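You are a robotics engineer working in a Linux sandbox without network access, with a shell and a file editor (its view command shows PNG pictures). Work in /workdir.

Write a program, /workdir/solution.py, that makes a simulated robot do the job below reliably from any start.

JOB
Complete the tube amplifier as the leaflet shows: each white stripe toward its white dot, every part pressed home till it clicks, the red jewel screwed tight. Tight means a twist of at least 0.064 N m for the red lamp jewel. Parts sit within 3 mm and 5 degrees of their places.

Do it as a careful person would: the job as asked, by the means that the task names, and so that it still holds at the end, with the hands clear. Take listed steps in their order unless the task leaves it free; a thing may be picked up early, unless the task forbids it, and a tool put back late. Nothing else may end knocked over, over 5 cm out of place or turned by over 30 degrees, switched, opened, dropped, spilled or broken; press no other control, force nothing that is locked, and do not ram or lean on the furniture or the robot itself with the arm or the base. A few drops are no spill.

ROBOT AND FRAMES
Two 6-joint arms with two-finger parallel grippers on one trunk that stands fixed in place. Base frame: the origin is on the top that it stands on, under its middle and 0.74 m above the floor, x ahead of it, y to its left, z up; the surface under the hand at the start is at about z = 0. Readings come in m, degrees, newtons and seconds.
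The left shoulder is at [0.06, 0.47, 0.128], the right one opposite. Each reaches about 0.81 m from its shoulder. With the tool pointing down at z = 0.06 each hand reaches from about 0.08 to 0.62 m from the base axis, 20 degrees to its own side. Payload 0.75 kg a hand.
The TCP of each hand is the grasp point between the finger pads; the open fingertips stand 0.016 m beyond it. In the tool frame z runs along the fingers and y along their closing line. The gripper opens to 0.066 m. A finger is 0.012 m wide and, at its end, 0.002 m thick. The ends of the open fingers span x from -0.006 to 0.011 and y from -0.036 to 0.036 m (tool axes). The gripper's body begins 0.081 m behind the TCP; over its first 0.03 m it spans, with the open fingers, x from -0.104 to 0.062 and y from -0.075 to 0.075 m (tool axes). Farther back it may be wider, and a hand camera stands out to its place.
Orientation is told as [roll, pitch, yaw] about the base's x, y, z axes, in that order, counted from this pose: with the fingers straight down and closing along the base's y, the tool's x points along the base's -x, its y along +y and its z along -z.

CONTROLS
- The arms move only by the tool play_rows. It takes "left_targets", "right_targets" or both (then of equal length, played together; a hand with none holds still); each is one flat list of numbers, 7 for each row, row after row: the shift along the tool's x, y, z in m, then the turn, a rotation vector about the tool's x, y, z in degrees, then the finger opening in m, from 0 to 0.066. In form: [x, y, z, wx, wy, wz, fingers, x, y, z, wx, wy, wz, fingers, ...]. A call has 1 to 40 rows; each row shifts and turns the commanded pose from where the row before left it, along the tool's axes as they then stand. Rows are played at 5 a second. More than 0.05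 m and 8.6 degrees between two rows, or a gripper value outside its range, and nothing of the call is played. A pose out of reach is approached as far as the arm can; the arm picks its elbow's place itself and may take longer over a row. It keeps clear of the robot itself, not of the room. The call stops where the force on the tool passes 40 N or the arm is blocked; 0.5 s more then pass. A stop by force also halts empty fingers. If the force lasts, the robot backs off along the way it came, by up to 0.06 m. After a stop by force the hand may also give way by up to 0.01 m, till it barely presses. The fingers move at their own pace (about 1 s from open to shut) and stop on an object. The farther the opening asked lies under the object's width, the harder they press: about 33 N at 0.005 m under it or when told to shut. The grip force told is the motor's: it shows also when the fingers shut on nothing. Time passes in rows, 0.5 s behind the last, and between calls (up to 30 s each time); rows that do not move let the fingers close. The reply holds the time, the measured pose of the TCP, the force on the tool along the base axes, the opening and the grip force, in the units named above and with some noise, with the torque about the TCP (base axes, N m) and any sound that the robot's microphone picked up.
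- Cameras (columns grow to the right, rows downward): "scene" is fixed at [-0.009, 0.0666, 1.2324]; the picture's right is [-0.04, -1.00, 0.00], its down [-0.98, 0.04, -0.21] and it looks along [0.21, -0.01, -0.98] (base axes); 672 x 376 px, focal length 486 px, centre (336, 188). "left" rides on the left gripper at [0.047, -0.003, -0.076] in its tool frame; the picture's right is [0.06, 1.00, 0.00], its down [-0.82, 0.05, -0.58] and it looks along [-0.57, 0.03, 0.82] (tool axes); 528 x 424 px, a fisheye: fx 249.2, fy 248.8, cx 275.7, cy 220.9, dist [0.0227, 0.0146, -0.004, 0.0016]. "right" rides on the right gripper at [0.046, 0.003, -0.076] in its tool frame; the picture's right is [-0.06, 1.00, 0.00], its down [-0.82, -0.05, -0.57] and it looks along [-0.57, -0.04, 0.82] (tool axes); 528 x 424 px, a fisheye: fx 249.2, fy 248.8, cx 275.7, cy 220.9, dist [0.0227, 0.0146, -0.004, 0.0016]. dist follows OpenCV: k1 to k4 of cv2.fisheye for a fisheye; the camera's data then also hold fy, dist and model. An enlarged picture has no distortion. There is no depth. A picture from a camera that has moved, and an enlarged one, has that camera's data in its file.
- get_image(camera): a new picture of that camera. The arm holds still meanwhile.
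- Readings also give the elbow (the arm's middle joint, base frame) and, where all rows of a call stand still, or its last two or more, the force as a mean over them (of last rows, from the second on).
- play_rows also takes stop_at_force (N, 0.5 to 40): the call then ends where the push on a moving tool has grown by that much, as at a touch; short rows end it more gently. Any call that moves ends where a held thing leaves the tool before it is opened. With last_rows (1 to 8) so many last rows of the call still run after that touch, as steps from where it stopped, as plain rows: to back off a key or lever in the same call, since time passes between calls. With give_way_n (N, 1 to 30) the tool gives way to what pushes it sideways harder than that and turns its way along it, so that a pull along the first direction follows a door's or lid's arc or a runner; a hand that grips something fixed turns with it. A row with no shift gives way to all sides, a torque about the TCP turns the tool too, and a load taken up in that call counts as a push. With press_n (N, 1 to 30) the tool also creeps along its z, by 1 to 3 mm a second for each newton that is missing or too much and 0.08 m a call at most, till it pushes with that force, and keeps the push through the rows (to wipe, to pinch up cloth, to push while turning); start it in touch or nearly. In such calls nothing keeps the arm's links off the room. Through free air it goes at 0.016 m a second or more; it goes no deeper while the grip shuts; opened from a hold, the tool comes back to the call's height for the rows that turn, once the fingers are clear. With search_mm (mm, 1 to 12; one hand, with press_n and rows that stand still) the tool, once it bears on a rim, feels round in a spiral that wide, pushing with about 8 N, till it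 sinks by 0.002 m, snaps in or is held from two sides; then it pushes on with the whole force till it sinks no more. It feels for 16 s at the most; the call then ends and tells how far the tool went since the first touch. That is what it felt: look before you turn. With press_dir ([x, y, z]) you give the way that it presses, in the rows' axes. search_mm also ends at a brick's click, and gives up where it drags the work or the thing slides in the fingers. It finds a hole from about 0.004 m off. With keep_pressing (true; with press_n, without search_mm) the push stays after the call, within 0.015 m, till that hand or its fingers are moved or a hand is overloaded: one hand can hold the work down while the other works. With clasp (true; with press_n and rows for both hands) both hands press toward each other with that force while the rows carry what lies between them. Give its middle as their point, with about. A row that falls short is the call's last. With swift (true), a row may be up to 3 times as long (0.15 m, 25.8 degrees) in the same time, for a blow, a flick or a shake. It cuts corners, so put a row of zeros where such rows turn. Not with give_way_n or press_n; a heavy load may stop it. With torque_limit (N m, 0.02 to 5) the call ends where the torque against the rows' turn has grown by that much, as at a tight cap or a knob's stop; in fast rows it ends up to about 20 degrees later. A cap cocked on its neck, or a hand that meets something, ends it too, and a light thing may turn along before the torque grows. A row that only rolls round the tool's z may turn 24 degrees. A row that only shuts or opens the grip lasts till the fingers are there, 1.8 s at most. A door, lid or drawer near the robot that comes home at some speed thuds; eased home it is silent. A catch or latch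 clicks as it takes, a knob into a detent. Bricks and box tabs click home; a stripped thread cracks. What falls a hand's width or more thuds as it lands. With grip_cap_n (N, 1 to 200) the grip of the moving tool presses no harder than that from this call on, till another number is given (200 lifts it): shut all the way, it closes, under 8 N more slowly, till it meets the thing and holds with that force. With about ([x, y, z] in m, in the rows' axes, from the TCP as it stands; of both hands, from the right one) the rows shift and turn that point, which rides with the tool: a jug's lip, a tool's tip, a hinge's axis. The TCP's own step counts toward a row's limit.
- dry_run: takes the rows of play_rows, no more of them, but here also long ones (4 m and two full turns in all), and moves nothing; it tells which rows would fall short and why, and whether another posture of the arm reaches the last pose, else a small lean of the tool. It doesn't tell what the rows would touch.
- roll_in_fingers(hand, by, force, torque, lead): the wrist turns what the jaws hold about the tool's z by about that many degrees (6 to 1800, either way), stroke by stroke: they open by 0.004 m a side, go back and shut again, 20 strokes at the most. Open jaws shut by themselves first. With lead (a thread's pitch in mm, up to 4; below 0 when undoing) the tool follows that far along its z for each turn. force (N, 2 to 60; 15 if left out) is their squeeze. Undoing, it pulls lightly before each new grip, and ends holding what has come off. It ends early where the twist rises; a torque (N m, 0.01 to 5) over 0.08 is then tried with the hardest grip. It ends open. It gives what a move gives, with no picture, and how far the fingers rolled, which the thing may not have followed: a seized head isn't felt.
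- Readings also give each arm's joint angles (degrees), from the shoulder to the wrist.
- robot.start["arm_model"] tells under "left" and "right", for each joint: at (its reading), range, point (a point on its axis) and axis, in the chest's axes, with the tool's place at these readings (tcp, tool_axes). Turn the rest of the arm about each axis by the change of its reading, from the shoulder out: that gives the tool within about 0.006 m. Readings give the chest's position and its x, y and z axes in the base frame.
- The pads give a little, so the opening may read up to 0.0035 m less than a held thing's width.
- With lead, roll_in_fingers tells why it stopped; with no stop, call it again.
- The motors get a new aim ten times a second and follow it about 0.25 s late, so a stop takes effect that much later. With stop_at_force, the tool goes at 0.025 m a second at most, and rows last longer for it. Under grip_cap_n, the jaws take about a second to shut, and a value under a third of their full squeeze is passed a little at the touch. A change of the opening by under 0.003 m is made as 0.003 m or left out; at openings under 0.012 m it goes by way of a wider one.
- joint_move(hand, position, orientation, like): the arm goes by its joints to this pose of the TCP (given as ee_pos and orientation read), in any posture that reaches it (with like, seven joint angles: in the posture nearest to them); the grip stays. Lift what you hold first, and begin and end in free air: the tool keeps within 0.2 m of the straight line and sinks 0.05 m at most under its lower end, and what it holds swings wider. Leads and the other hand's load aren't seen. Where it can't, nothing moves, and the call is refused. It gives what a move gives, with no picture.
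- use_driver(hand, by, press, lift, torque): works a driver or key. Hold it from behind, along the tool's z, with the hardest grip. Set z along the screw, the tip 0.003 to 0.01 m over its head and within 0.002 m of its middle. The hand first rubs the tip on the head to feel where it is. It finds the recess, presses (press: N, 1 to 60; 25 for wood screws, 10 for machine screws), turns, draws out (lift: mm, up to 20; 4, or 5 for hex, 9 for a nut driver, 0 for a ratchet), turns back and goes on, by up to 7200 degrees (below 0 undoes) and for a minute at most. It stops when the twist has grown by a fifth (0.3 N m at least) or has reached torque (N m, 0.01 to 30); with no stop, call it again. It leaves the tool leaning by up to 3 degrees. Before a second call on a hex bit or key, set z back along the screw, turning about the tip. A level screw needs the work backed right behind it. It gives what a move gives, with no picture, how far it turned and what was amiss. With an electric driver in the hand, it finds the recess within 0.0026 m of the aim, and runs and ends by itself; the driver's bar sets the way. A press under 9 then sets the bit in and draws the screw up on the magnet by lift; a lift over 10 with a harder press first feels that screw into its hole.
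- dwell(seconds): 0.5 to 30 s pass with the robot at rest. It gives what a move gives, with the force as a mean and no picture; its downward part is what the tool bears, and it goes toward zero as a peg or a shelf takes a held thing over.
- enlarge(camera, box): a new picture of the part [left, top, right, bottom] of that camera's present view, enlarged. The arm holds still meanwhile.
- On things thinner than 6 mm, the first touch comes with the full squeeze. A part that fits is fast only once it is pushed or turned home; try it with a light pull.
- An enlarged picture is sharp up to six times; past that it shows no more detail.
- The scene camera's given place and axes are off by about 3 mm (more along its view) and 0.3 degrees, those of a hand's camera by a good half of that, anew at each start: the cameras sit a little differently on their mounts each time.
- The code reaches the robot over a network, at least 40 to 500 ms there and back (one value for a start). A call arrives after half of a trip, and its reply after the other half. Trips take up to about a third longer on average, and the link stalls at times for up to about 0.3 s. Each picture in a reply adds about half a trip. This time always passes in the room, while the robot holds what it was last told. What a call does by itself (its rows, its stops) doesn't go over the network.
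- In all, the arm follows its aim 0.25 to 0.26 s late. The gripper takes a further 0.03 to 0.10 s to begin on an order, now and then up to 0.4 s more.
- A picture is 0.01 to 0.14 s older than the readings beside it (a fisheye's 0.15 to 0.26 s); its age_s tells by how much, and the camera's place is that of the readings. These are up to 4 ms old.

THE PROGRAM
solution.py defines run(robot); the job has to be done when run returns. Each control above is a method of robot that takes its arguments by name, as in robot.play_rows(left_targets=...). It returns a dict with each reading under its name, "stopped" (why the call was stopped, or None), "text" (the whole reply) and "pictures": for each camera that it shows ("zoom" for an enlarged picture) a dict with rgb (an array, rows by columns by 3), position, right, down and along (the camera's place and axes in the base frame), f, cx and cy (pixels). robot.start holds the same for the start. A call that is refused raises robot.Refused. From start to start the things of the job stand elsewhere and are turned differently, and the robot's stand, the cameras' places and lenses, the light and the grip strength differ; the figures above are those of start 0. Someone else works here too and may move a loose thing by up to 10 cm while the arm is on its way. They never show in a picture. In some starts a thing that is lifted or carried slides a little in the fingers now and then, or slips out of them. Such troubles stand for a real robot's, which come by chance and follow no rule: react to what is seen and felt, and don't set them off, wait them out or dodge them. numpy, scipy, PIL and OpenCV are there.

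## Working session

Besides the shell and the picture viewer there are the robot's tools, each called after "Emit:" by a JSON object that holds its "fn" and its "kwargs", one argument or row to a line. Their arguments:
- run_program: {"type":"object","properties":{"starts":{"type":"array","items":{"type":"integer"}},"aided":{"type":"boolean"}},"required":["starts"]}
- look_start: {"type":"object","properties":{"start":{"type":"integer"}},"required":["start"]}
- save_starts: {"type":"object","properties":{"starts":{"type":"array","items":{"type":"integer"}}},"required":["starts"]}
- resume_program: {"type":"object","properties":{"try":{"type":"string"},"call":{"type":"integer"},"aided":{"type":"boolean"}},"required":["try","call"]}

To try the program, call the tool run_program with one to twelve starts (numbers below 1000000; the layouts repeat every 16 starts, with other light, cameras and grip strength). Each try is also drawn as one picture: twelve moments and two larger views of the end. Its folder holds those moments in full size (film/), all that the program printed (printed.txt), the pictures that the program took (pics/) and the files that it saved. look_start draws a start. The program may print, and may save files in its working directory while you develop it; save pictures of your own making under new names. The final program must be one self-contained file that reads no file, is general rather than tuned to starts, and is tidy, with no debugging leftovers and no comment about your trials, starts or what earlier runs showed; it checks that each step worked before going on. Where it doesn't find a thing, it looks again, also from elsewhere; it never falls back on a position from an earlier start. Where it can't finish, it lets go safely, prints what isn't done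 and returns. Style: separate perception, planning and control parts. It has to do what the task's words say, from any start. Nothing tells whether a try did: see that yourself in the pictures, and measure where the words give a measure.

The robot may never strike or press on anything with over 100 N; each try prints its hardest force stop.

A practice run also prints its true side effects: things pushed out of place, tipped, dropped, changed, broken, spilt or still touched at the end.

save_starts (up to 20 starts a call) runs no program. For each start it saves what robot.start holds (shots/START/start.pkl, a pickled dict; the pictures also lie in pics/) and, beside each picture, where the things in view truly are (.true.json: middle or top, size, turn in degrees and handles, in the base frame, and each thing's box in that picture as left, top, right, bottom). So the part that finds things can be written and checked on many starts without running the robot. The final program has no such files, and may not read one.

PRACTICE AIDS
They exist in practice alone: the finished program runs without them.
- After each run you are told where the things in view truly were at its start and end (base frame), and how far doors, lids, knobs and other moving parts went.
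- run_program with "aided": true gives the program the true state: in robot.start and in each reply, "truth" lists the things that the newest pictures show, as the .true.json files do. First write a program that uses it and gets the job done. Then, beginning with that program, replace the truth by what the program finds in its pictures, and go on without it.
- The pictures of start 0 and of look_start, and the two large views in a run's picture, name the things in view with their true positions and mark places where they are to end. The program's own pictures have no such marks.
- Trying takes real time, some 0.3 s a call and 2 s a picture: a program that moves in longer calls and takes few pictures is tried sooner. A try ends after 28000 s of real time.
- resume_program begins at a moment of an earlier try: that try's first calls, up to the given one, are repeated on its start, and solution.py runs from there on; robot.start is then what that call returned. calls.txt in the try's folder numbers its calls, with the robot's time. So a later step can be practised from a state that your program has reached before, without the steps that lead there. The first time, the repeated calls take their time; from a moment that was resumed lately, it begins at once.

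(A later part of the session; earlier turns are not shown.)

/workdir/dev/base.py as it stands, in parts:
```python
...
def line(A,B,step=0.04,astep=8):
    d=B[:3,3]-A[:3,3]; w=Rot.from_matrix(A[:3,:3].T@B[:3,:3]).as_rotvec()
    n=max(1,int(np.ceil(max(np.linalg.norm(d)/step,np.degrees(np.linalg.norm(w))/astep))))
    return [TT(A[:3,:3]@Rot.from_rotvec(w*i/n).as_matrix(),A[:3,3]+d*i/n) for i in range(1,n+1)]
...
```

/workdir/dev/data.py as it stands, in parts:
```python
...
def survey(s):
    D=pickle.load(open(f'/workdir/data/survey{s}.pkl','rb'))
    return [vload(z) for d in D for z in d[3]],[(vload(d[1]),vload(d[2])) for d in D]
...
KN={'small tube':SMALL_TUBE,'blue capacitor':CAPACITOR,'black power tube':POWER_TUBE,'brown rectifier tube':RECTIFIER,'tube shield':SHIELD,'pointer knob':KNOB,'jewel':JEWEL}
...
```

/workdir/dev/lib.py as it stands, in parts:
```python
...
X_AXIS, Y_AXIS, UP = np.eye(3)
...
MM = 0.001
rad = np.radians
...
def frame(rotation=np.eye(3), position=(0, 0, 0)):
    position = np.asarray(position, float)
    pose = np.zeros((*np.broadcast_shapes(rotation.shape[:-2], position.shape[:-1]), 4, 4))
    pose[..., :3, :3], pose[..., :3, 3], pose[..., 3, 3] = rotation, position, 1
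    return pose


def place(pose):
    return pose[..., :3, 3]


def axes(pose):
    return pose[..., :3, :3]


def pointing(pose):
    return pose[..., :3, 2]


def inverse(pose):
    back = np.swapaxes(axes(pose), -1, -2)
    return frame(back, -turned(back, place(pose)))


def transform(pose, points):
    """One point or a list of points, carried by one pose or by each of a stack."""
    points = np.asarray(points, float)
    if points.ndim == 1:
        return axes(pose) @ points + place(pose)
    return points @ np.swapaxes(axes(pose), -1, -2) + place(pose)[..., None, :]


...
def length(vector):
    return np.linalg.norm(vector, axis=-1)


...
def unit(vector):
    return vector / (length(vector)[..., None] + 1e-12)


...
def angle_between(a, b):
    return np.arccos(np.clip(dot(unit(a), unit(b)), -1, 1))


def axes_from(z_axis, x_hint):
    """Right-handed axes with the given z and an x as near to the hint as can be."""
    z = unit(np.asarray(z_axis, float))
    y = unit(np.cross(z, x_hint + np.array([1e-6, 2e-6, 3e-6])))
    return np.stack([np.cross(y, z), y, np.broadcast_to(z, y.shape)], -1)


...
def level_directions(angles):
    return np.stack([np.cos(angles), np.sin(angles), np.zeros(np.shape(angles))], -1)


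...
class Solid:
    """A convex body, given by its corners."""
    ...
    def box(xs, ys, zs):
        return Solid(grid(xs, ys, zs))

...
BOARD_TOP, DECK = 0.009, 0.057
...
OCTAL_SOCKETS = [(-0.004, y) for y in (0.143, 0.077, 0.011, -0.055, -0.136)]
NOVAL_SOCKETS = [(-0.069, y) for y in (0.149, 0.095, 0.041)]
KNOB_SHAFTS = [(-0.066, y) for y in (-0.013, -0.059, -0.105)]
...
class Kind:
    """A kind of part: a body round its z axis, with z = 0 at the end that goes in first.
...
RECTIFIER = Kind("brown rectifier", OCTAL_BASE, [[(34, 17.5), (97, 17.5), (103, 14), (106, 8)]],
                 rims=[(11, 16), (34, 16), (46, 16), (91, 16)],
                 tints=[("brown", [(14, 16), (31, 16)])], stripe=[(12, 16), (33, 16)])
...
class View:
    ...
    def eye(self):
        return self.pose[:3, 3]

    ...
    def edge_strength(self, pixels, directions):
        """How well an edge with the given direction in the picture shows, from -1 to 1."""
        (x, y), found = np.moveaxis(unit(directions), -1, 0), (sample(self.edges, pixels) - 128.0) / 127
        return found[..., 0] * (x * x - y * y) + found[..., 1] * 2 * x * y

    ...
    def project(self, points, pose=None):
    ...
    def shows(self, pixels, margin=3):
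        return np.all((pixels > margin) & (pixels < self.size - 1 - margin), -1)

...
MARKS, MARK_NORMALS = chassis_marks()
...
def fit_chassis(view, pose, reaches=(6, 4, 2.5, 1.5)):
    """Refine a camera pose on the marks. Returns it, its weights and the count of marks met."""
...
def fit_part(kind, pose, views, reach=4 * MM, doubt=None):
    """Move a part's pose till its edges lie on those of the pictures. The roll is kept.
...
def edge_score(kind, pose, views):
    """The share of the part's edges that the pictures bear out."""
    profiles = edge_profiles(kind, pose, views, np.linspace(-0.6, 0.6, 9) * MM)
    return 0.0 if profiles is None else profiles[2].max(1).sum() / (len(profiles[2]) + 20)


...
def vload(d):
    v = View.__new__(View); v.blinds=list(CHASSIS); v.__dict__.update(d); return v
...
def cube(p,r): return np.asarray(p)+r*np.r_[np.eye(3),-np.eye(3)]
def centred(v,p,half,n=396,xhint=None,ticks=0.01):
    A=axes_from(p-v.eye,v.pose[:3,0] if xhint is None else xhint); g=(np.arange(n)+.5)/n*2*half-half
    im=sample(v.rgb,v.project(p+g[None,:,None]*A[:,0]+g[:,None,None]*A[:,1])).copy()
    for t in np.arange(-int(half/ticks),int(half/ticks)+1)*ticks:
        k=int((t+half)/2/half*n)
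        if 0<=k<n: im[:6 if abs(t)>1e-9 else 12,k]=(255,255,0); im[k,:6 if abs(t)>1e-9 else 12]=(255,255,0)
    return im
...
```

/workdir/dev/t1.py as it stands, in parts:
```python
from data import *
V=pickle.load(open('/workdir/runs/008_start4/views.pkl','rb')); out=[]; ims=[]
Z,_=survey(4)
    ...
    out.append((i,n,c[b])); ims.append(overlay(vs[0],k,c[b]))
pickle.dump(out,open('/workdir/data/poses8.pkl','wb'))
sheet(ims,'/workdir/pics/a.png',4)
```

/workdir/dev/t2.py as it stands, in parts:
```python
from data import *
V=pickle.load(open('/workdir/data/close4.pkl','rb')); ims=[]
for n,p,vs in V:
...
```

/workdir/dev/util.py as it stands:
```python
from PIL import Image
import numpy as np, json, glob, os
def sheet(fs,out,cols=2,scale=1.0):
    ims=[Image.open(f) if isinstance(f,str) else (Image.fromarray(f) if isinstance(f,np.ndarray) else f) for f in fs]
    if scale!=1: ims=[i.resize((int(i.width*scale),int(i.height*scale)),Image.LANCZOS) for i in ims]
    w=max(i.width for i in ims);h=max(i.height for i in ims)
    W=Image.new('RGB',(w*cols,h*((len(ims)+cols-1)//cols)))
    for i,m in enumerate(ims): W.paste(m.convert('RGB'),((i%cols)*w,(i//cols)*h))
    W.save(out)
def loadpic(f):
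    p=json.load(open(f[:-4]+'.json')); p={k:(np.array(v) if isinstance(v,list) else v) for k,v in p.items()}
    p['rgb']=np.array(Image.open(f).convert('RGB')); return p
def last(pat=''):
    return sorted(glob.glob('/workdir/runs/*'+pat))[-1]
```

View /workdir/pics/a.png

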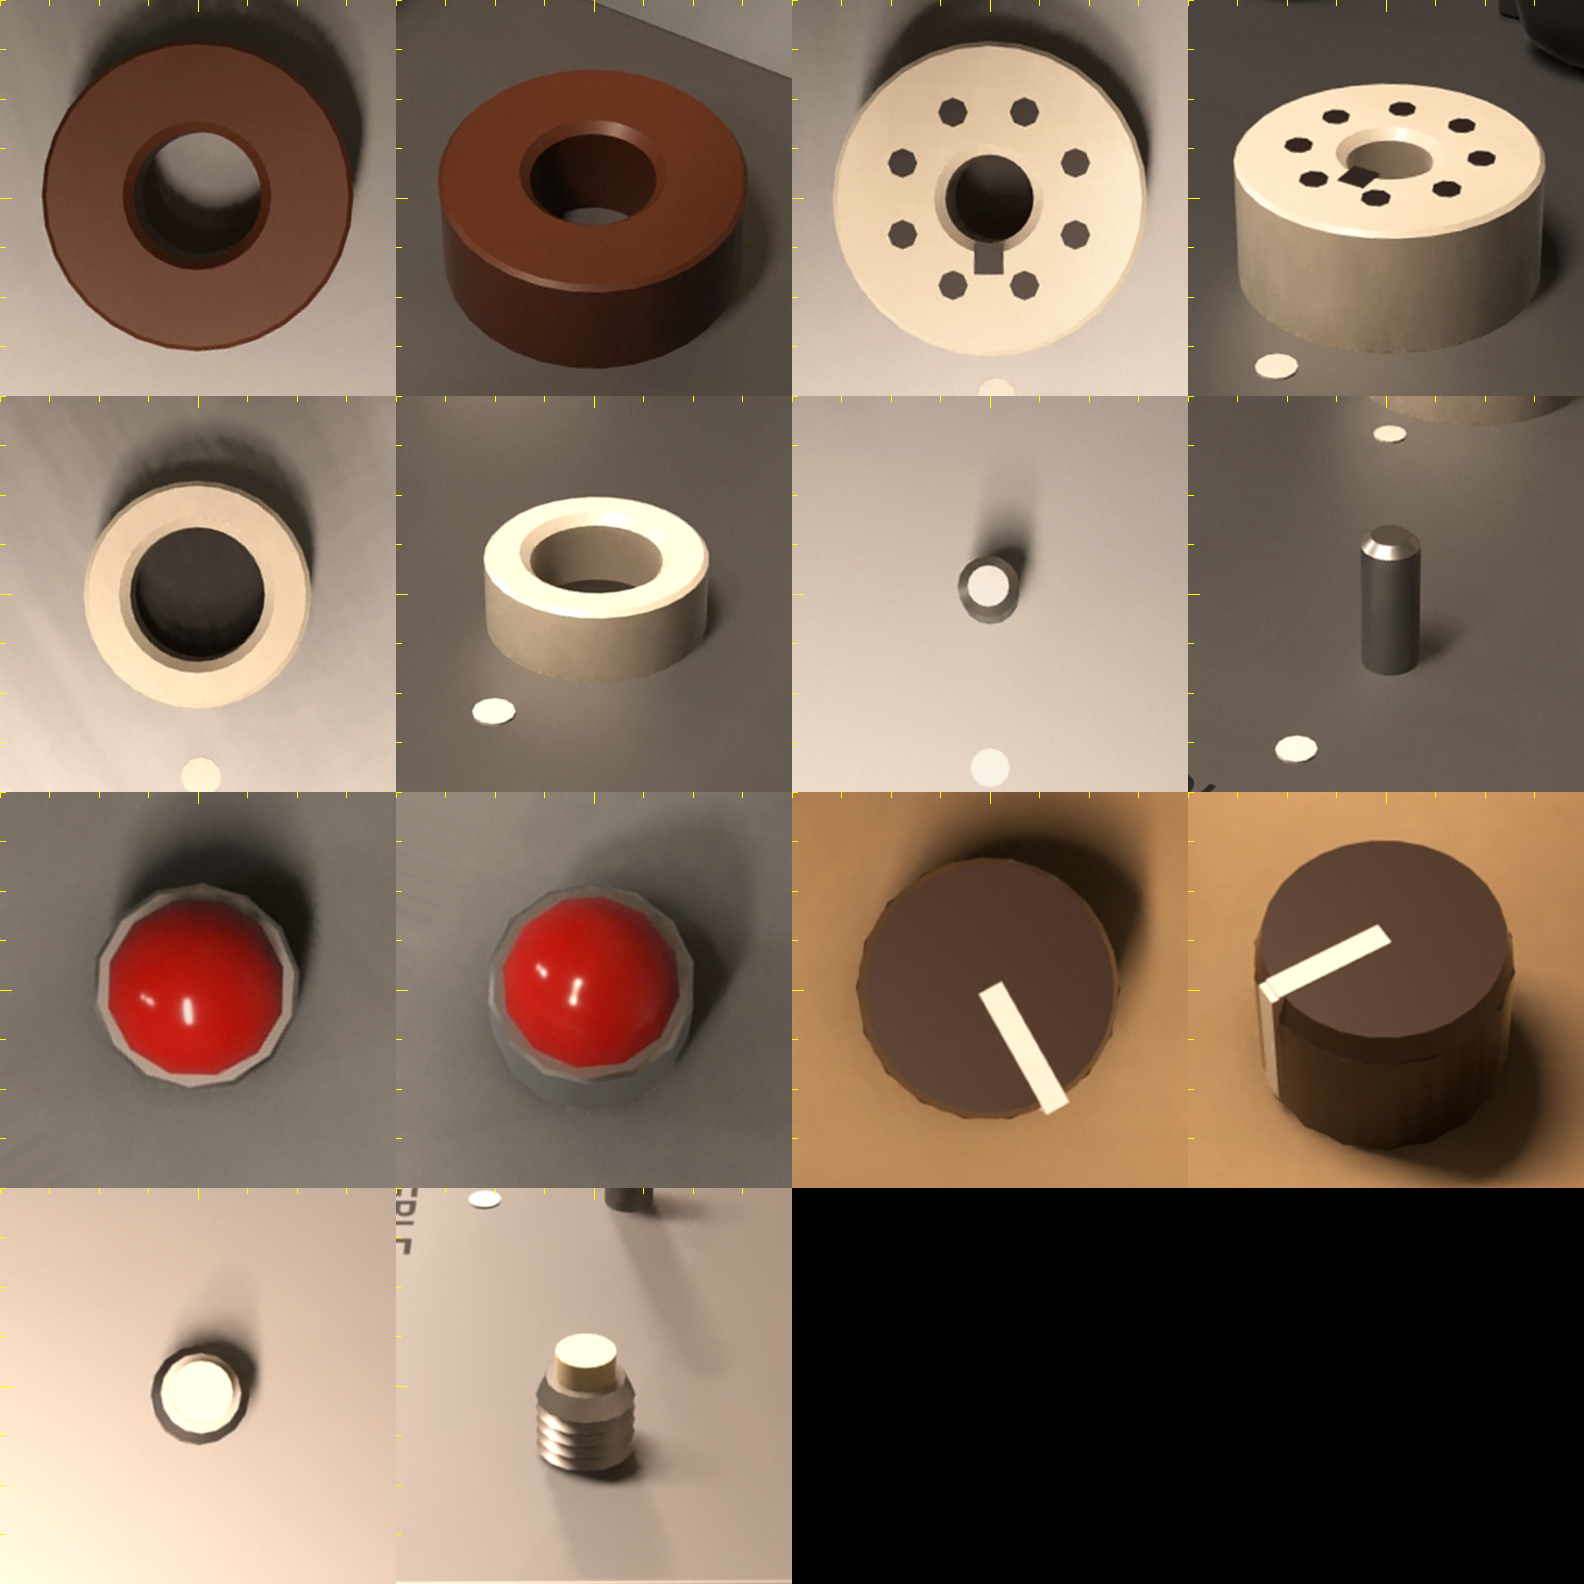

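```bash
cd /workdir/dev; cat > t3.py <<'E'
from data import *
from scipy.ndimage import maximum_filter
V=pickle.load(open('/workdir/data/close4.pkl','rb')); P8=pickle.load(open('/workdir/data/poses8.pkl','rb'))
SE={'capsock':Kind('c',[[(0,15.5),(11.5,15.5)]],rims=[(12,15),(12,7.4),(11,6.4),(0,15.5)]),
    'oct':Kind('c',[[(0,15.5),(12.2,15.5)]],rims=[(12.7,15),(12.7,5.4),(11.7,4.4),(0,15.5)]),
    'nov':Kind('c',[[(0,11.3),(6.5,11.3)]],rims=[(7,11),(7,7.7),(6,6.7),(0,11.3)]),
    'shaft':Kind('c',[[(0,3),(13,3)]],rims=[(14,2),(13,3),(0,3)]),
    'post':Kind('c',[[(0,5),(9,5),(11,3.8)],[(11,3),(15,3)]],rims=[(15,3),(9,5),(0,5)])}
SE['shaft3']=SE['shaft']
def hough(k,pose,vs):
    zs=np.arange(-2,k.height*1000+3,0.1)*MM; rs=np.arange(1.5,k.radius*1000+2,0.1)*MM
    R=np.zeros((len(zs),len(rs))); S=R.copy(); n=0
    for v in vs:
        e=transform(inverse(pose),v.eye); a0=np.arctan2(e[1],e[0])
        for a in a0+rad(np.arange(-75,76,10)):
            o=level_directions(a); P=transform(pose,(zs[:,None,None]*UP+rs[None,:,None]*o).reshape(-1,3)); t=axes(pose)@np.cross(UP,o)
            px=v.project(P); R+=np.maximum(v.edge_strength(px,v.project(P+1e-4*t)-px),0).reshape(R.shape)/16
        rho=np.hypot(e[0],e[1])
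        if rho>0.06:
          for s in(1,-1):
            o=level_directions(a0+s*np.arccos(rs/rho)); P=transform(pose,(zs[:,None,None]*UP+(rs[:,None]*o)[None]).reshape(-1,3))
            px=v.project(P); S+=np.maximum(v.edge_strength(px,v.project(P+1e-4*pointing(pose))-px),0).reshape(R.shape); n+=1
    return zs*1000,rs*1000,R/len(vs),S/max(n,1)
ims=[]
for n,p,vs in V:
    vs=[vload(v) for v in vs]
    if n in SE:
        k=SE[n]; pose=frame(np.eye(3),[p[0],p[1],DECK])
        for v in vs: v.blinds=[]
        pose=fit_part(k,pose,vs,doubt=np.diag([1e-4]*3+[.01,.01,1e-5])**2)
    else:
        k=KN[n]; pose=min([x[2] for x in P8 if x[1]==n],key=lambda T:length(transform(T,k.middle)-p))
        if n=='jewel': pose=frame(np.eye(3),[.2023,-.0577,0])
        for _ in range(2): pose=fit_part(k,pose,vs,doubt=np.diag([1e-4]*3+[.01,.01,1e-5])**2 if n=='jewel' else None)
    zs,rs,R,S=hough(k,pose,vs)
    print(n,'score %.2f'%edge_score(k,pose,vs),place(pose)*1000,'mid',transform(pose,k.middle)*1000,pointing(pose))
    pk=np.argwhere((R==maximum_filter(R,(11,21)))&(R>0.27)); pk=pk[np.argsort(-R[pk[:,0],pk[:,1]])][:9]
    print('   rims',sorted((round(float(zs[i]),1),round(float(rs[j]),1),round(float(R[i,j]),2)) for i,j in pk))
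    st=30 if k.height<.03 else 60
    print('   sil',[(int(round(zs[i+st//2])),round(float(rs[np.argmax(S[i:i+st].mean(0))]),1)) for i in range(20,len(zs)-st,st)])
E
python3 t3.py
```

```text
blue capacitor score 0.92 [-83.3657 206.8039  24.2827] mid [-115.3423  216.791    24.2889] [-0.9545  0.2981  0.0002]
   rims [(-0.1, 5.1, 0.55), (0.9, 6.0, 0.48), (10.9, 16.0, 0.7), (17.9, 16.3, 0.67), (20.0, 16.2, 0.68), (57.9, 16.2, 0.68), (60.0, 16.1, 0.66), (67.0, 16.0, 0.6), (67.3, 13.3, 0.49)]
   sil [(3, 6.0), (9, 6.0), (15, 16.0), (21, 16.1), (27, 16.0), (33, 16.0), (39, 16.1), (45, 16.1), (51, 15.8), (57, 16.1), (63, 15.9)]
black power tube score 0.69 [ 54.1311 360.2223  25.1818] mid [ 61.5184 314.8592  23.2808] [ 0.1606 -0.9862 -0.0413]
   rims [(-1.0, 2.8, 0.67), (12.0, 16.0, 0.65), (33.9, 14.6, 0.62), (43.9, 13.2, 0.61), (76.5, 13.2, 0.63), (87.9, 13.1, 0.47), (89.9, 10.6, 0.39), (91.3, 1.7, 0.41), (91.4, 4.7, 0.44)]
   sil [(3, 3.9), (9, 7.9), (15, 15.8), (21, 16.2), (27, 16.1), (33, 16.1), (39, 14.6), (45, 14.6), (51, 14.5), (57, 14.5), (63, 14.5), (69, 14.4), (75, 14.7), (81, 14.6), (87, 14.4)]
brown rectifier tube score 0.00 [134.1138 201.7393  18.2963] mid [170.0309 162.9101  14.9411] [ 0.6777 -0.7326 -0.0633]
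   rims []
   sil [(3, 1.5), (9, 1.5), (15, 1.5), (21, 1.5), (27, 1.5), (33, 1.5), (39, 1.5), (45, 1.5), (51, 1.5), (57, 1.5), (63, 1.5), (69, 1.5), (75, 1.5), (81, 1.5), (87, 1.5), (93, 1.5), (99, 1.5), (105, 1.5)]
small tube score 0.66 [-137.7753  -27.2181   19.2127] mid [-149.7796   -1.6484   18.8213] [-0.4249  0.9051 -0.0139]
   rims [(6.5, 9.9, 0.55), (10.6, 9.9, 0.56), (17.9, 8.5, 0.58), (18.7, 5.4, 0.39), (18.8, 7.1, 0.36), (44.2, 8.8, 0.69), (45.6, 5.0, 0.31), (53.5, 8.3, 0.5), (56.6, 4.1, 0.4)]
   sil [(3, 5.4), (9, 10.4), (15, 10.4), (21, 10.2), (27, 10.1), (33, 10.1), (39, 10.0), (45, 10.3), (51, 10.3)]
capsock score 0.72 [ 70.2094 -11.1219  56.9985] mid [ 70.2094 -11.1219  62.7485] [-0. -0.  1.]
   rims [(-0.6, 15.2, 0.37), (0.2, 15.8, 0.39), (9.1, 14.2, 0.3), (10.4, 6.4, 0.33), (10.6, 15.0, 0.45), (11.2, 15.4, 0.44), (11.8, 7.3, 0.37)]
   sil [(2, 15.2), (5, 15.2), (8, 15.2), (11, 15.2)]
oct score 0.69 [-3.7353 76.9218 57.0003] mid [-3.7353 76.9218 63.1003] [-0. -0.  1.]
   rims [(-0.5, 15.4, 0.36), (12.4, 4.5, 0.45), (12.6, 15.5, 0.58)]
   sil [(2, 15.5), (5, 15.5), (8, 15.5), (11, 15.4), (14, 15.4)]
nov score 0.78 [-68.6473  94.8819  57.0013] mid [-68.6473  94.8819  60.2513] [ 0. -0.  1.]
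   rims [(-0.2, 11.2, 0.45), (4.0, 6.4, 0.33), (6.6, 6.5, 0.56), (7.4, 11.3, 0.59)]
   sil [(2, 11.2), (5, 11.2), (8, 11.2)]
shaft score 0.74 [-65.3367 -13.0843  57.0004] mid [-65.3367 -13.0843  63.5004] [0. 0. 1.]
   rims [(-1.5, 1.5, 0.44), (-0.4, 3.0, 0.54), (13.1, 2.2, 0.49), (14.9, 2.2, 0.39)]
   sil [(2, 3.0), (5, 3.0), (8, 3.0), (11, 3.0), (14, 3.1)]
jewel score 0.80 [202.7276 -57.6487   0.0002] mid [202.7276 -57.6487   7.5002] [-0.  0.  1.]
   rims [(-0.1, 8.9, 0.39), (2.6, 10.0, 0.4), (4.8, 8.8, 0.47), (6.6, 8.9, 0.48), (8.2, 9.0, 0.47), (8.9, 8.9, 0.47), (9.7, 10.1, 0.45), (12.6, 9.0, 0.49), (17.0, 10.0, 0.48)]
   sil [(2, 11.0), (5, 10.1), (8, 10.1), (11, 8.5), (14, 9.8)]
small tube score 0.67 [-166.856  -475.9915   12.0969] mid [-138.799  -472.728    11.6308] [ 0.9932  0.1155 -0.0165]
   rims [(6.8, 10.4, 0.42), (10.9, 10.5, 0.48), (18.1, 9.1, 0.53), (44.3, 4.6, 0.36), (44.8, 8.8, 0.58), (44.9, 5.8, 0.36), (53.4, 8.3, 0.42), (55.8, 5.9, 0.42), (56.6, 3.1, 0.41)]
   sil [(3, 5.0), (9, 10.3), (15, 10.4), (21, 10.4), (27, 10.4), (33, 10.4), (39, 10.4), (45, 10.3), (51, 10.3)]
tube shield score 0.75 [-222.5115 -252.4297   14.3866] mid [-192.4807 -260.12     14.4702] [ 0.9687 -0.2481  0.0027]
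   rims [(-1.3, 1.5, 0.32), (-0.5, 1.5, 0.33), (0.0, 13.5, 0.57), (60.0, 13.1, 0.58), (62.0, 12.7, 0.57), (62.3, 5.9, 0.41), (62.3, 7.9, 0.28), (62.4, 3.7, 0.29), (63.5, 8.0, 0.3)]
   sil [(3, 13.5), (9, 13.5), (15, 13.6), (21, 13.7), (27, 13.7), (33, 13.7), (39, 13.7), (45, 13.8), (51, 13.8), (57, 13.2)]
tube shield score 0.76 [ -47.3163 -314.6393    9.1359] mid [ -46.9771 -314.4476   40.1334] [0.0109 0.0062 0.9999]
   rims [(-0.2, 13.5, 0.32), (54.6, 5.6, 0.29), (55.9, 5.6, 0.32), (57.2, 5.7, 0.33), (59.4, 13.0, 0.5), (59.8, 9.7, 0.28), (61.2, 13.0, 0.52), (62.1, 5.9, 0.61), (62.2, 13.0, 0.5)]
   sil [(3, 13.1), (9, 13.5), (15, 13.5), (21, 13.6), (27, 13.7), (33, 13.7), (39, 13.8), (45, 13.3), (51, 13.2), (57, 13.8)]
pointer knob score 0.78 [  36.9405 -264.5426    8.8128] mid [  36.9995 -264.505    18.3126] [0.0062 0.004  1.    ]
   rims [(-1.6, 12.1, 0.33), (0.4, 13.0, 0.4), (15.8, 12.8, 0.4), (18.5, 11.8, 0.32), (19.6, 12.6, 0.34)]
   sil [(2, 12.8), (5, 12.8), (8, 12.8), (11, 12.8), (14, 12.8), (17, 12.5), (20, 12.2)]
post score 0.45 [ -71.7977 -157.2459   57.0002] mid [ -71.7977 -157.2459   64.5002] [-0.  0.  1.]
   rims [(0.3, 4.9, 0.46), (1.0, 4.9, 0.48), (2.5, 4.9, 0.35), (4.1, 5.0, 0.35), (5.6, 5.0, 0.39), (7.1, 5.0, 0.49), (9.4, 4.0, 0.51), (12.1, 2.8, 0.45)]
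   sil [(2, 4.8), (5, 4.9), (8, 4.9), (11, 3.0), (14, 3.0)]
shaft3 score 0.61 [ -65.9376 -105.1526   57.0002] mid [ -65.9376 -105.1526   63.5002] [ 0. -0.  1.]
   rims [(-0.1, 2.9, 0.57), (14.0, 3.0, 0.52), (15.1, 2.0, 0.47)]
   sil [(2, 2.9), (5, 2.9), (8, 2.9), (11, 3.0), (14, 3.0)]/workdir/dev/t3.py:23: RuntimeWarning: invalid value encountered in divide
  return zs*1000,rs*1000,R/len(vs),S/max(n,1)
```

```bash
cd /workdir/dev; cat > t4.py <<'E'
exec(open('t3.py').read().split('ims=[]')[0])
V8=pickle.load(open('/workdir/runs/008_start4/views.pkl','rb'))
vs=[vload(V8[i][2]) for i in (6,7)]; k=RECTIFIER; pose=[x[2] for x in P8 if 'rect' in x[1]][0]
def report(n,k,pose,vs):
    zs,rs,R,S=hough(k,pose,vs)
    print(n,'score %.2f'%edge_score(k,pose,vs),place(pose)*1000)
    pk=np.argwhere((R==maximum_filter(R,(11,21)))&(R>0.2)); pk=pk[np.argsort(-R[pk[:,0],pk[:,1]])][:8]
    print('   rims',sorted((round(float(zs[i]),1),round(float(rs[j]),1),round(float(R[i,j]),2)) for i,j in pk))
    st=30 if k.height<.03 else 60
    print('   sil',[(int(round(zs[i+st//2])),round(float(rs[np.argmax(S[i:i+st].mean(0))]),1)) for i in range(20,len(zs)-st,st)])
report('rect',k,pose,vs)
G=[];ALL=[]
for s in (0,2,3,4,9,10):
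    Z,_=survey(s)
    for v in Z:
        if v.shows(v.project(MARKS)).sum()>150:
            p,w,m=fit_chassis(v,v.pose,(4,2.5,1.5))
            if m>70: print(m,end=' '); v.pose=p; G.append(v)
    if s in (2,3,10): ALL+=Z
print(len(G))
D=np.diag([1e-4]*3+[.01,.01,1e-5])**2
SE['post']=Kind('c',[[(0,5),(7.1,5),(9.4,4)],[(9.4,3),(12.5,3)]],rims=[(12.5,3),(7.1,5),(0,5)])
SE['shaft']=Kind('c',[[(0,3),(14,3)]],rims=[(15,2),(14,3),(0,3)])
for n,p in [('capsock',(.07,-.011)),('capsock',(.07,-.065)),('post',(-.071,-.157))]+[('shaft',p) for p in KNOB_SHAFTS]+[('oct',p) for p in OCTAL_SOCKETS]+[('nov',p) for p in NOVAL_SOCKETS]:
    pose=fit_part(SE[n],frame(np.eye(3),[*p,DECK]),G,2*MM,D); print(n,place(pose)*1000,'%.2f'%edge_score(SE[n],pose,G))
for p,r in [((.085,.245),19),((-.012,.245),19),((-.01,.316),20),((-.01,.384),20),((-.1,.245),16),((-.1,.317),16),((-.1,.385),19),((-.115,-.245),16),((-.115,-.315),16),((-.115,-.385),16)]:
    vs=[v for v in ALL if v.shows(v.project(np.array([*p,.02])),40)]
    best=None
    for h in (8,10,12,14):
      for rr in (r-2,r-1,r,r+1):
        k=Kind('r',[[(0,rr),(h,rr)]],rims=[(h,rr),(0,rr)]); pose=fit_part(k,frame(np.eye(3),[*p,BOARD_TOP]),vs,6*MM,D); sc=edge_score(k,pose,vs)
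        if best is None or sc>best[0]: best=(sc,h,rr,place(pose)*1000)
    print('ring',best)
E
python3 t4.py
```

```text
rect score 0.70 [134.1138 201.7393  18.2963]
   rims [(11.7, 14.3, 0.56), (33.3, 2.2, 0.57), (33.8, 16.2, 0.55), (45.9, 16.1, 0.62), (87.0, 18.4, 0.64), (90.7, 1.7, 0.64), (101.0, 17.1, 0.58), (105.3, 10.8, 0.56)]
   sil [(3, 3.7), (9, 1.6), (15, 15.9), (21, 15.8), (27, 15.9), (33, 16.0), (39, 17.5), (45, 17.4), (51, 17.5), (57, 17.6), (63, 17.6), (69, 17.6), (75, 17.6), (81, 17.6), (87, 17.5), (93, 17.5), (99, 17.4), (105, 7.0)]
143 189 178 152 173 158 145 187 193 183 170 152 160 197 192 150 126 140 187 179 153 167 157 160 207 218 184 196 178 155 152 180 32
capsock [ 69.7048 -11.0518  56.9996] 0.79
capsock [ 69.8226 -64.9321  56.9996] 0.77
post [ -72.1162 -156.8526   57.    ] 0.54
shaft [-66.0189 -13.1433  57.    ] 0.49
shaft [-66.0483 -59.1779  57.    ] 0.43
shaft [ -66.1243 -105.0588   57.    ] 0.46
oct [ -4.1058 142.9789  56.9999] 0.88
oct [-4.12   76.9894 56.9999] 0.88
oct [-4.098  11.0552 57.    ] 0.89
oct [ -4.0779 -54.9688  56.9999] 0.86
oct [  -4.1568 -135.9564   57.    ] 0.77
nov [-69.0275 149.1079  57.0002] 0.84
nov [-69.0293  95.0438  57.0003] 0.86
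nov [-69.0268  41.0288  57.0002] 0.87
ring (np.float64(0.8296978420588559), 14, 20, array([ 78.0165, 246.1021,   9.    ]))
ring (np.float64(0.6168156253382279), 14, 20, array([-12.1971, 245.963 ,   9.    ]))
ring (np.float64(0.760442503353177), 14, 20, array([-11.9647, 316.0814,   8.9995]))
ring (np.float64(0.7487512679207682), 14, 20, array([-12.2015, 386.159 ,   8.9999]))
ring (np.float64(0.7866010861924863), 12, 16, array([-102.0939,  245.918 ,    9.    ]))
ring (np.float64(0.6702004803689788), 12, 16, array([-102.0464,  315.6758,    9.0002]))
ring (np.float64(0.7735088559236114), 14, 20, array([-102.0443,  386.0786,    8.9998]))
ring (np.float64(0.8809527485553679), 8, 16, array([-116.9664, -244.1062,    9.0002]))
ring (np.float64(0.8508789548343136), 8, 16, array([-116.9497, -314.3021,    9.0005]))
ring (np.float64(0.8963843043578604), 10, 16, array([-117.1186, -384.0919,    8.9998]))
```

```bash
cd /workdir/dev; cat > t5.py <<'E'
from data import *
Z,F=survey(3); Z2,F2=survey(2); Z+=Z2
def wire(v,solids,c,half,n=520):
    A=axes_from(c-v.eye,v.pose[:3,0]); im=centred(v,c,half,n); im=np.clip(im*1.8,0,255).astype(np.uint8)
    for s in solids:
        l=(s.corners-v.eye)@A; uv=(l[:,:2]/l[:,2:]*length(c-v.eye)+half)/2/half*n-.5
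        for i in range(8):
            for j in range(i):
                if bin(i^j).count('1')==1: cv2.line(im,tuple((uv[i]*16).astype(int)),tuple((uv[j]*16).astype(int)),(0,255,0),1,cv2.LINE_AA,4)
    return im
B=[Solid.box((-0.105, 0.105), (-0.18, 0.18), (BOARD_TOP, DECK)),Solid.box((0.039, 0.101), (0.107, 0.173), (DECK, 0.129)),Solid.box((0.039, 0.101), (0.03, 0.096), (DECK, 0.129)),Solid.box((0.043, 0.097), (-0.168, -0.112), (DECK, 0.115))]
ims=[]
for c,half,dirs in ((np.array([.07,.1,.1]),.1,([0,0,1],[-.6,0,1],[0,.8,1])),(np.array([.07,-.14,.09]),.07,([0,0,1],[-.6,0,1],[0,-.8,1]))):
    for d in dirs:
        vs=[v for v in Z if v.shows(v.project(cube(c,half*.45))).all()]
        v=min(vs,key=lambda v:angle_between(v.eye-c,np.array(d,float))); print(v.eye); ims.append(wire(v,B,c,half))
sheet(ims,'/workdir/pics/a.png',3)
E
python3 t5.py
```

```text
[ 0.0819 -0.0049  0.3473]
[-0.0827  0.103   0.3498]
[0.0853 0.2865 0.3475]
[ 0.0924 -0.2414  0.3516]
[-0.0263 -0.1881  0.3546]
[ 0.0918 -0.3494  0.3497]
```

View /workdir/pics/a.png

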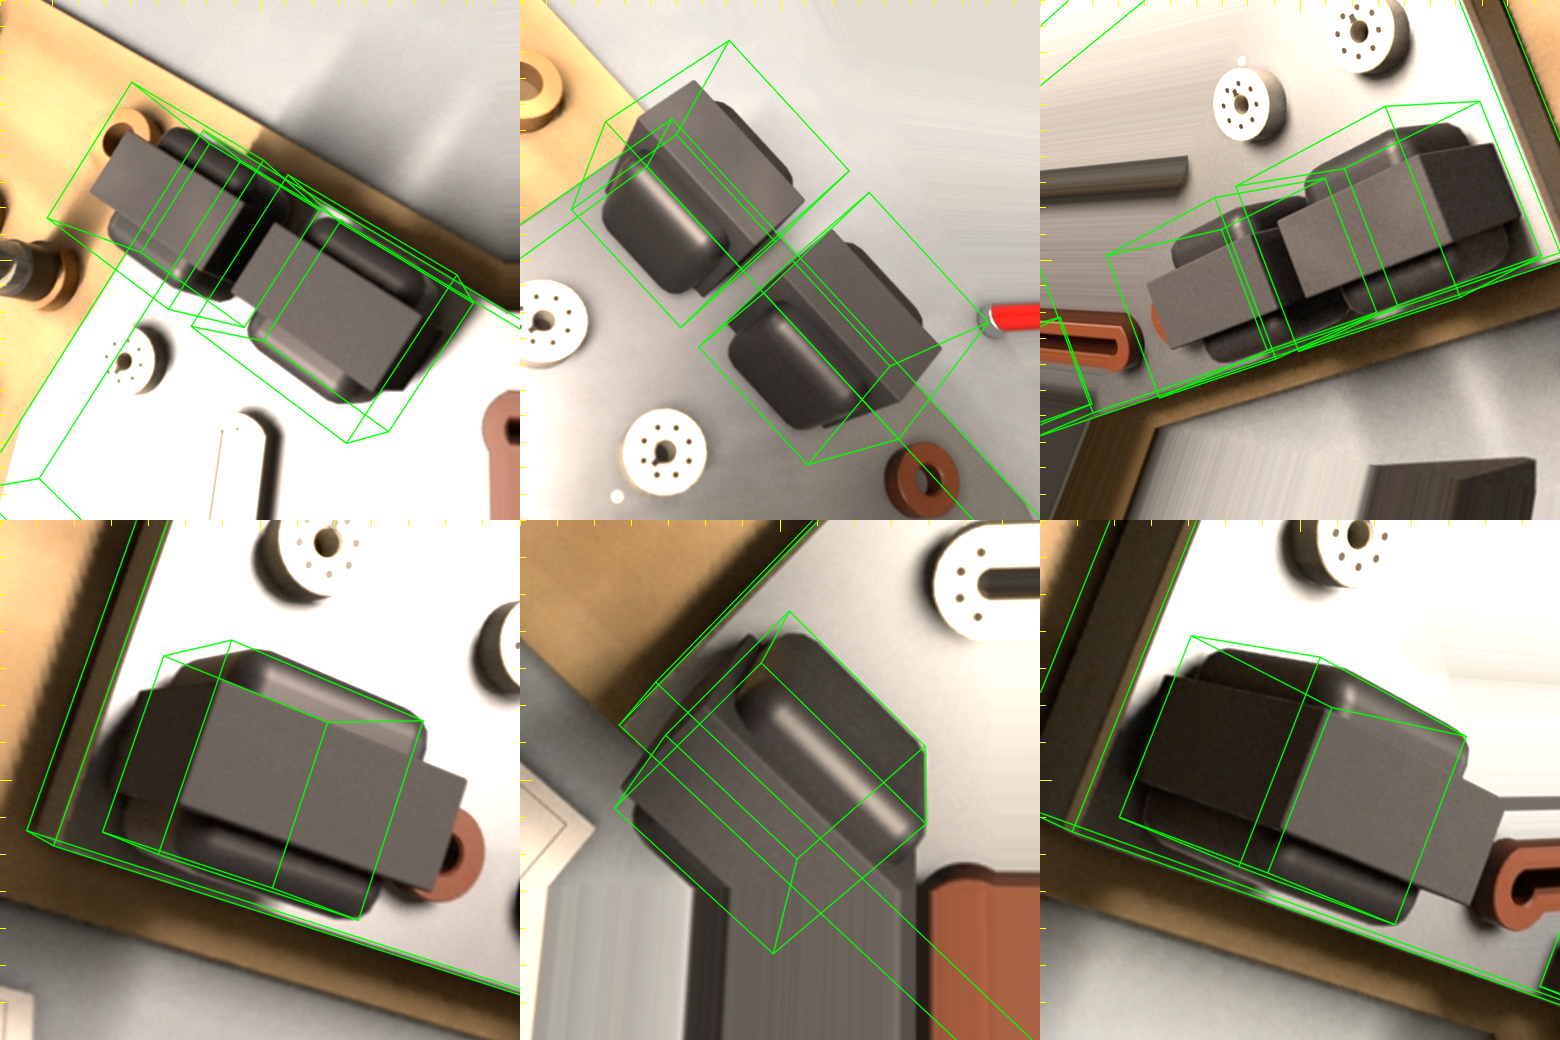

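```bash
cd /workdir/dev; cat >> t5.py <<'E'
VS=[]
for c,half,dirs in ((np.array([.07,.1,.1]),.1,([0,0,1],[-.6,0,1],[0,.8,1])),(np.array([.07,-.14,.09]),.07,([0,0,1],[-.6,0,1],[0,-.8,1]))):
    for d in dirs:
        vs=[v for v in Z if v.shows(v.project(cube(c,half*.45))).all()]
        VS.append((min(vs,key=lambda v:angle_between(v.eye-c,np.array(d,float))),c,half))
def ray(p):
    i=p[0]//520+3*(p[1]//520); v,c,half=VS[i]; A=axes_from(c-v.eye,v.pose[:3,0]); g=(np.array([p[0]%520,p[1]%520])+.5)/520*2*half-half
    return v.eye,unit(c+A[:,:2]@g-v.eye)
def tri(*ps):
    A=np.zeros((3,3));b=np.zeros(3)
    for p in ps: e,d=ray(p); M=np.eye(3)-np.outer(d,d); A+=M;b+=M@e
    x=np.linalg.solve(A,b); return (x*1000).round(1),[round(1000*float(length(np.cross(x-ray(p)[0],ray(p)[1]))),1) for p in ps]
def lv(p,z): e,d=ray(p); return ((e+d*(z-e[2])/d[2])*1000).round(1)
print(tri((122,133),(694,81),(1449,225)),tri((91,191),(651,117),(1423,157)))
print(tri((241,206),(803,201),(1302,291)))
print(tri((274,224),(832,232),(1276,299)),tri((421,316),(940,349),(1171,347)),tri((372,391),(898,386),(1148,280)))
print(tri((222,678),(1329,709)),tri((181,804),(1283,828)),tri((467,780),(1504,797)),tri((432,892),(1470,904)))
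print([lv(p,.12) for p in((340,678),(310,885),(1400,705),(1340,880))],[lv(p,.115) for p in((120,225),(190,135),(290,375),(390,265))])
E
python3 t5.py | tail -5
```

```text
(array([ 81.8, 171.6, 119. ]), [0.7, 2.2, 2.7]) (array([ 57.5, 170.5, 117.6]), [1.3, 3.1, 2.4])
(array([ 82.8, 110. , 118.8]), [0.7, 0.5, 0.9])
(array([ 83.1,  95.2, 117.6]), [1.2, 1.4, 2.3]) (array([ 84.2,  34.3, 117.4]), [0.5, 0.3, 0.6]) (array([ 56.1,  36.5, 119.2]), [2.8, 3.2, 1.9])
(array([  55.5, -172. ,  130.5]), [0.4, 0.4]) (array([  84.8, -171.2,  129.4]), [0.2, 0.2]) (array([ 54.7, -99.9, 124.6]), [0.0, 0.0]) (array([  84.7, -102.3,  128.8]), [0.1, 0.1])
[array([  42.3, -140.1,  120. ]), array([  92.5, -130.3,  120. ]), array([  45.1, -142.7,  120. ]), array([  91.3, -140.5,  120. ])] [array([ 51.5, 152. , 115. ]), array([ 96.1, 146.8, 115. ]), array([ 43.4,  60.7, 115. ]), array([ 93.6,  52.3, 115. ])]
```

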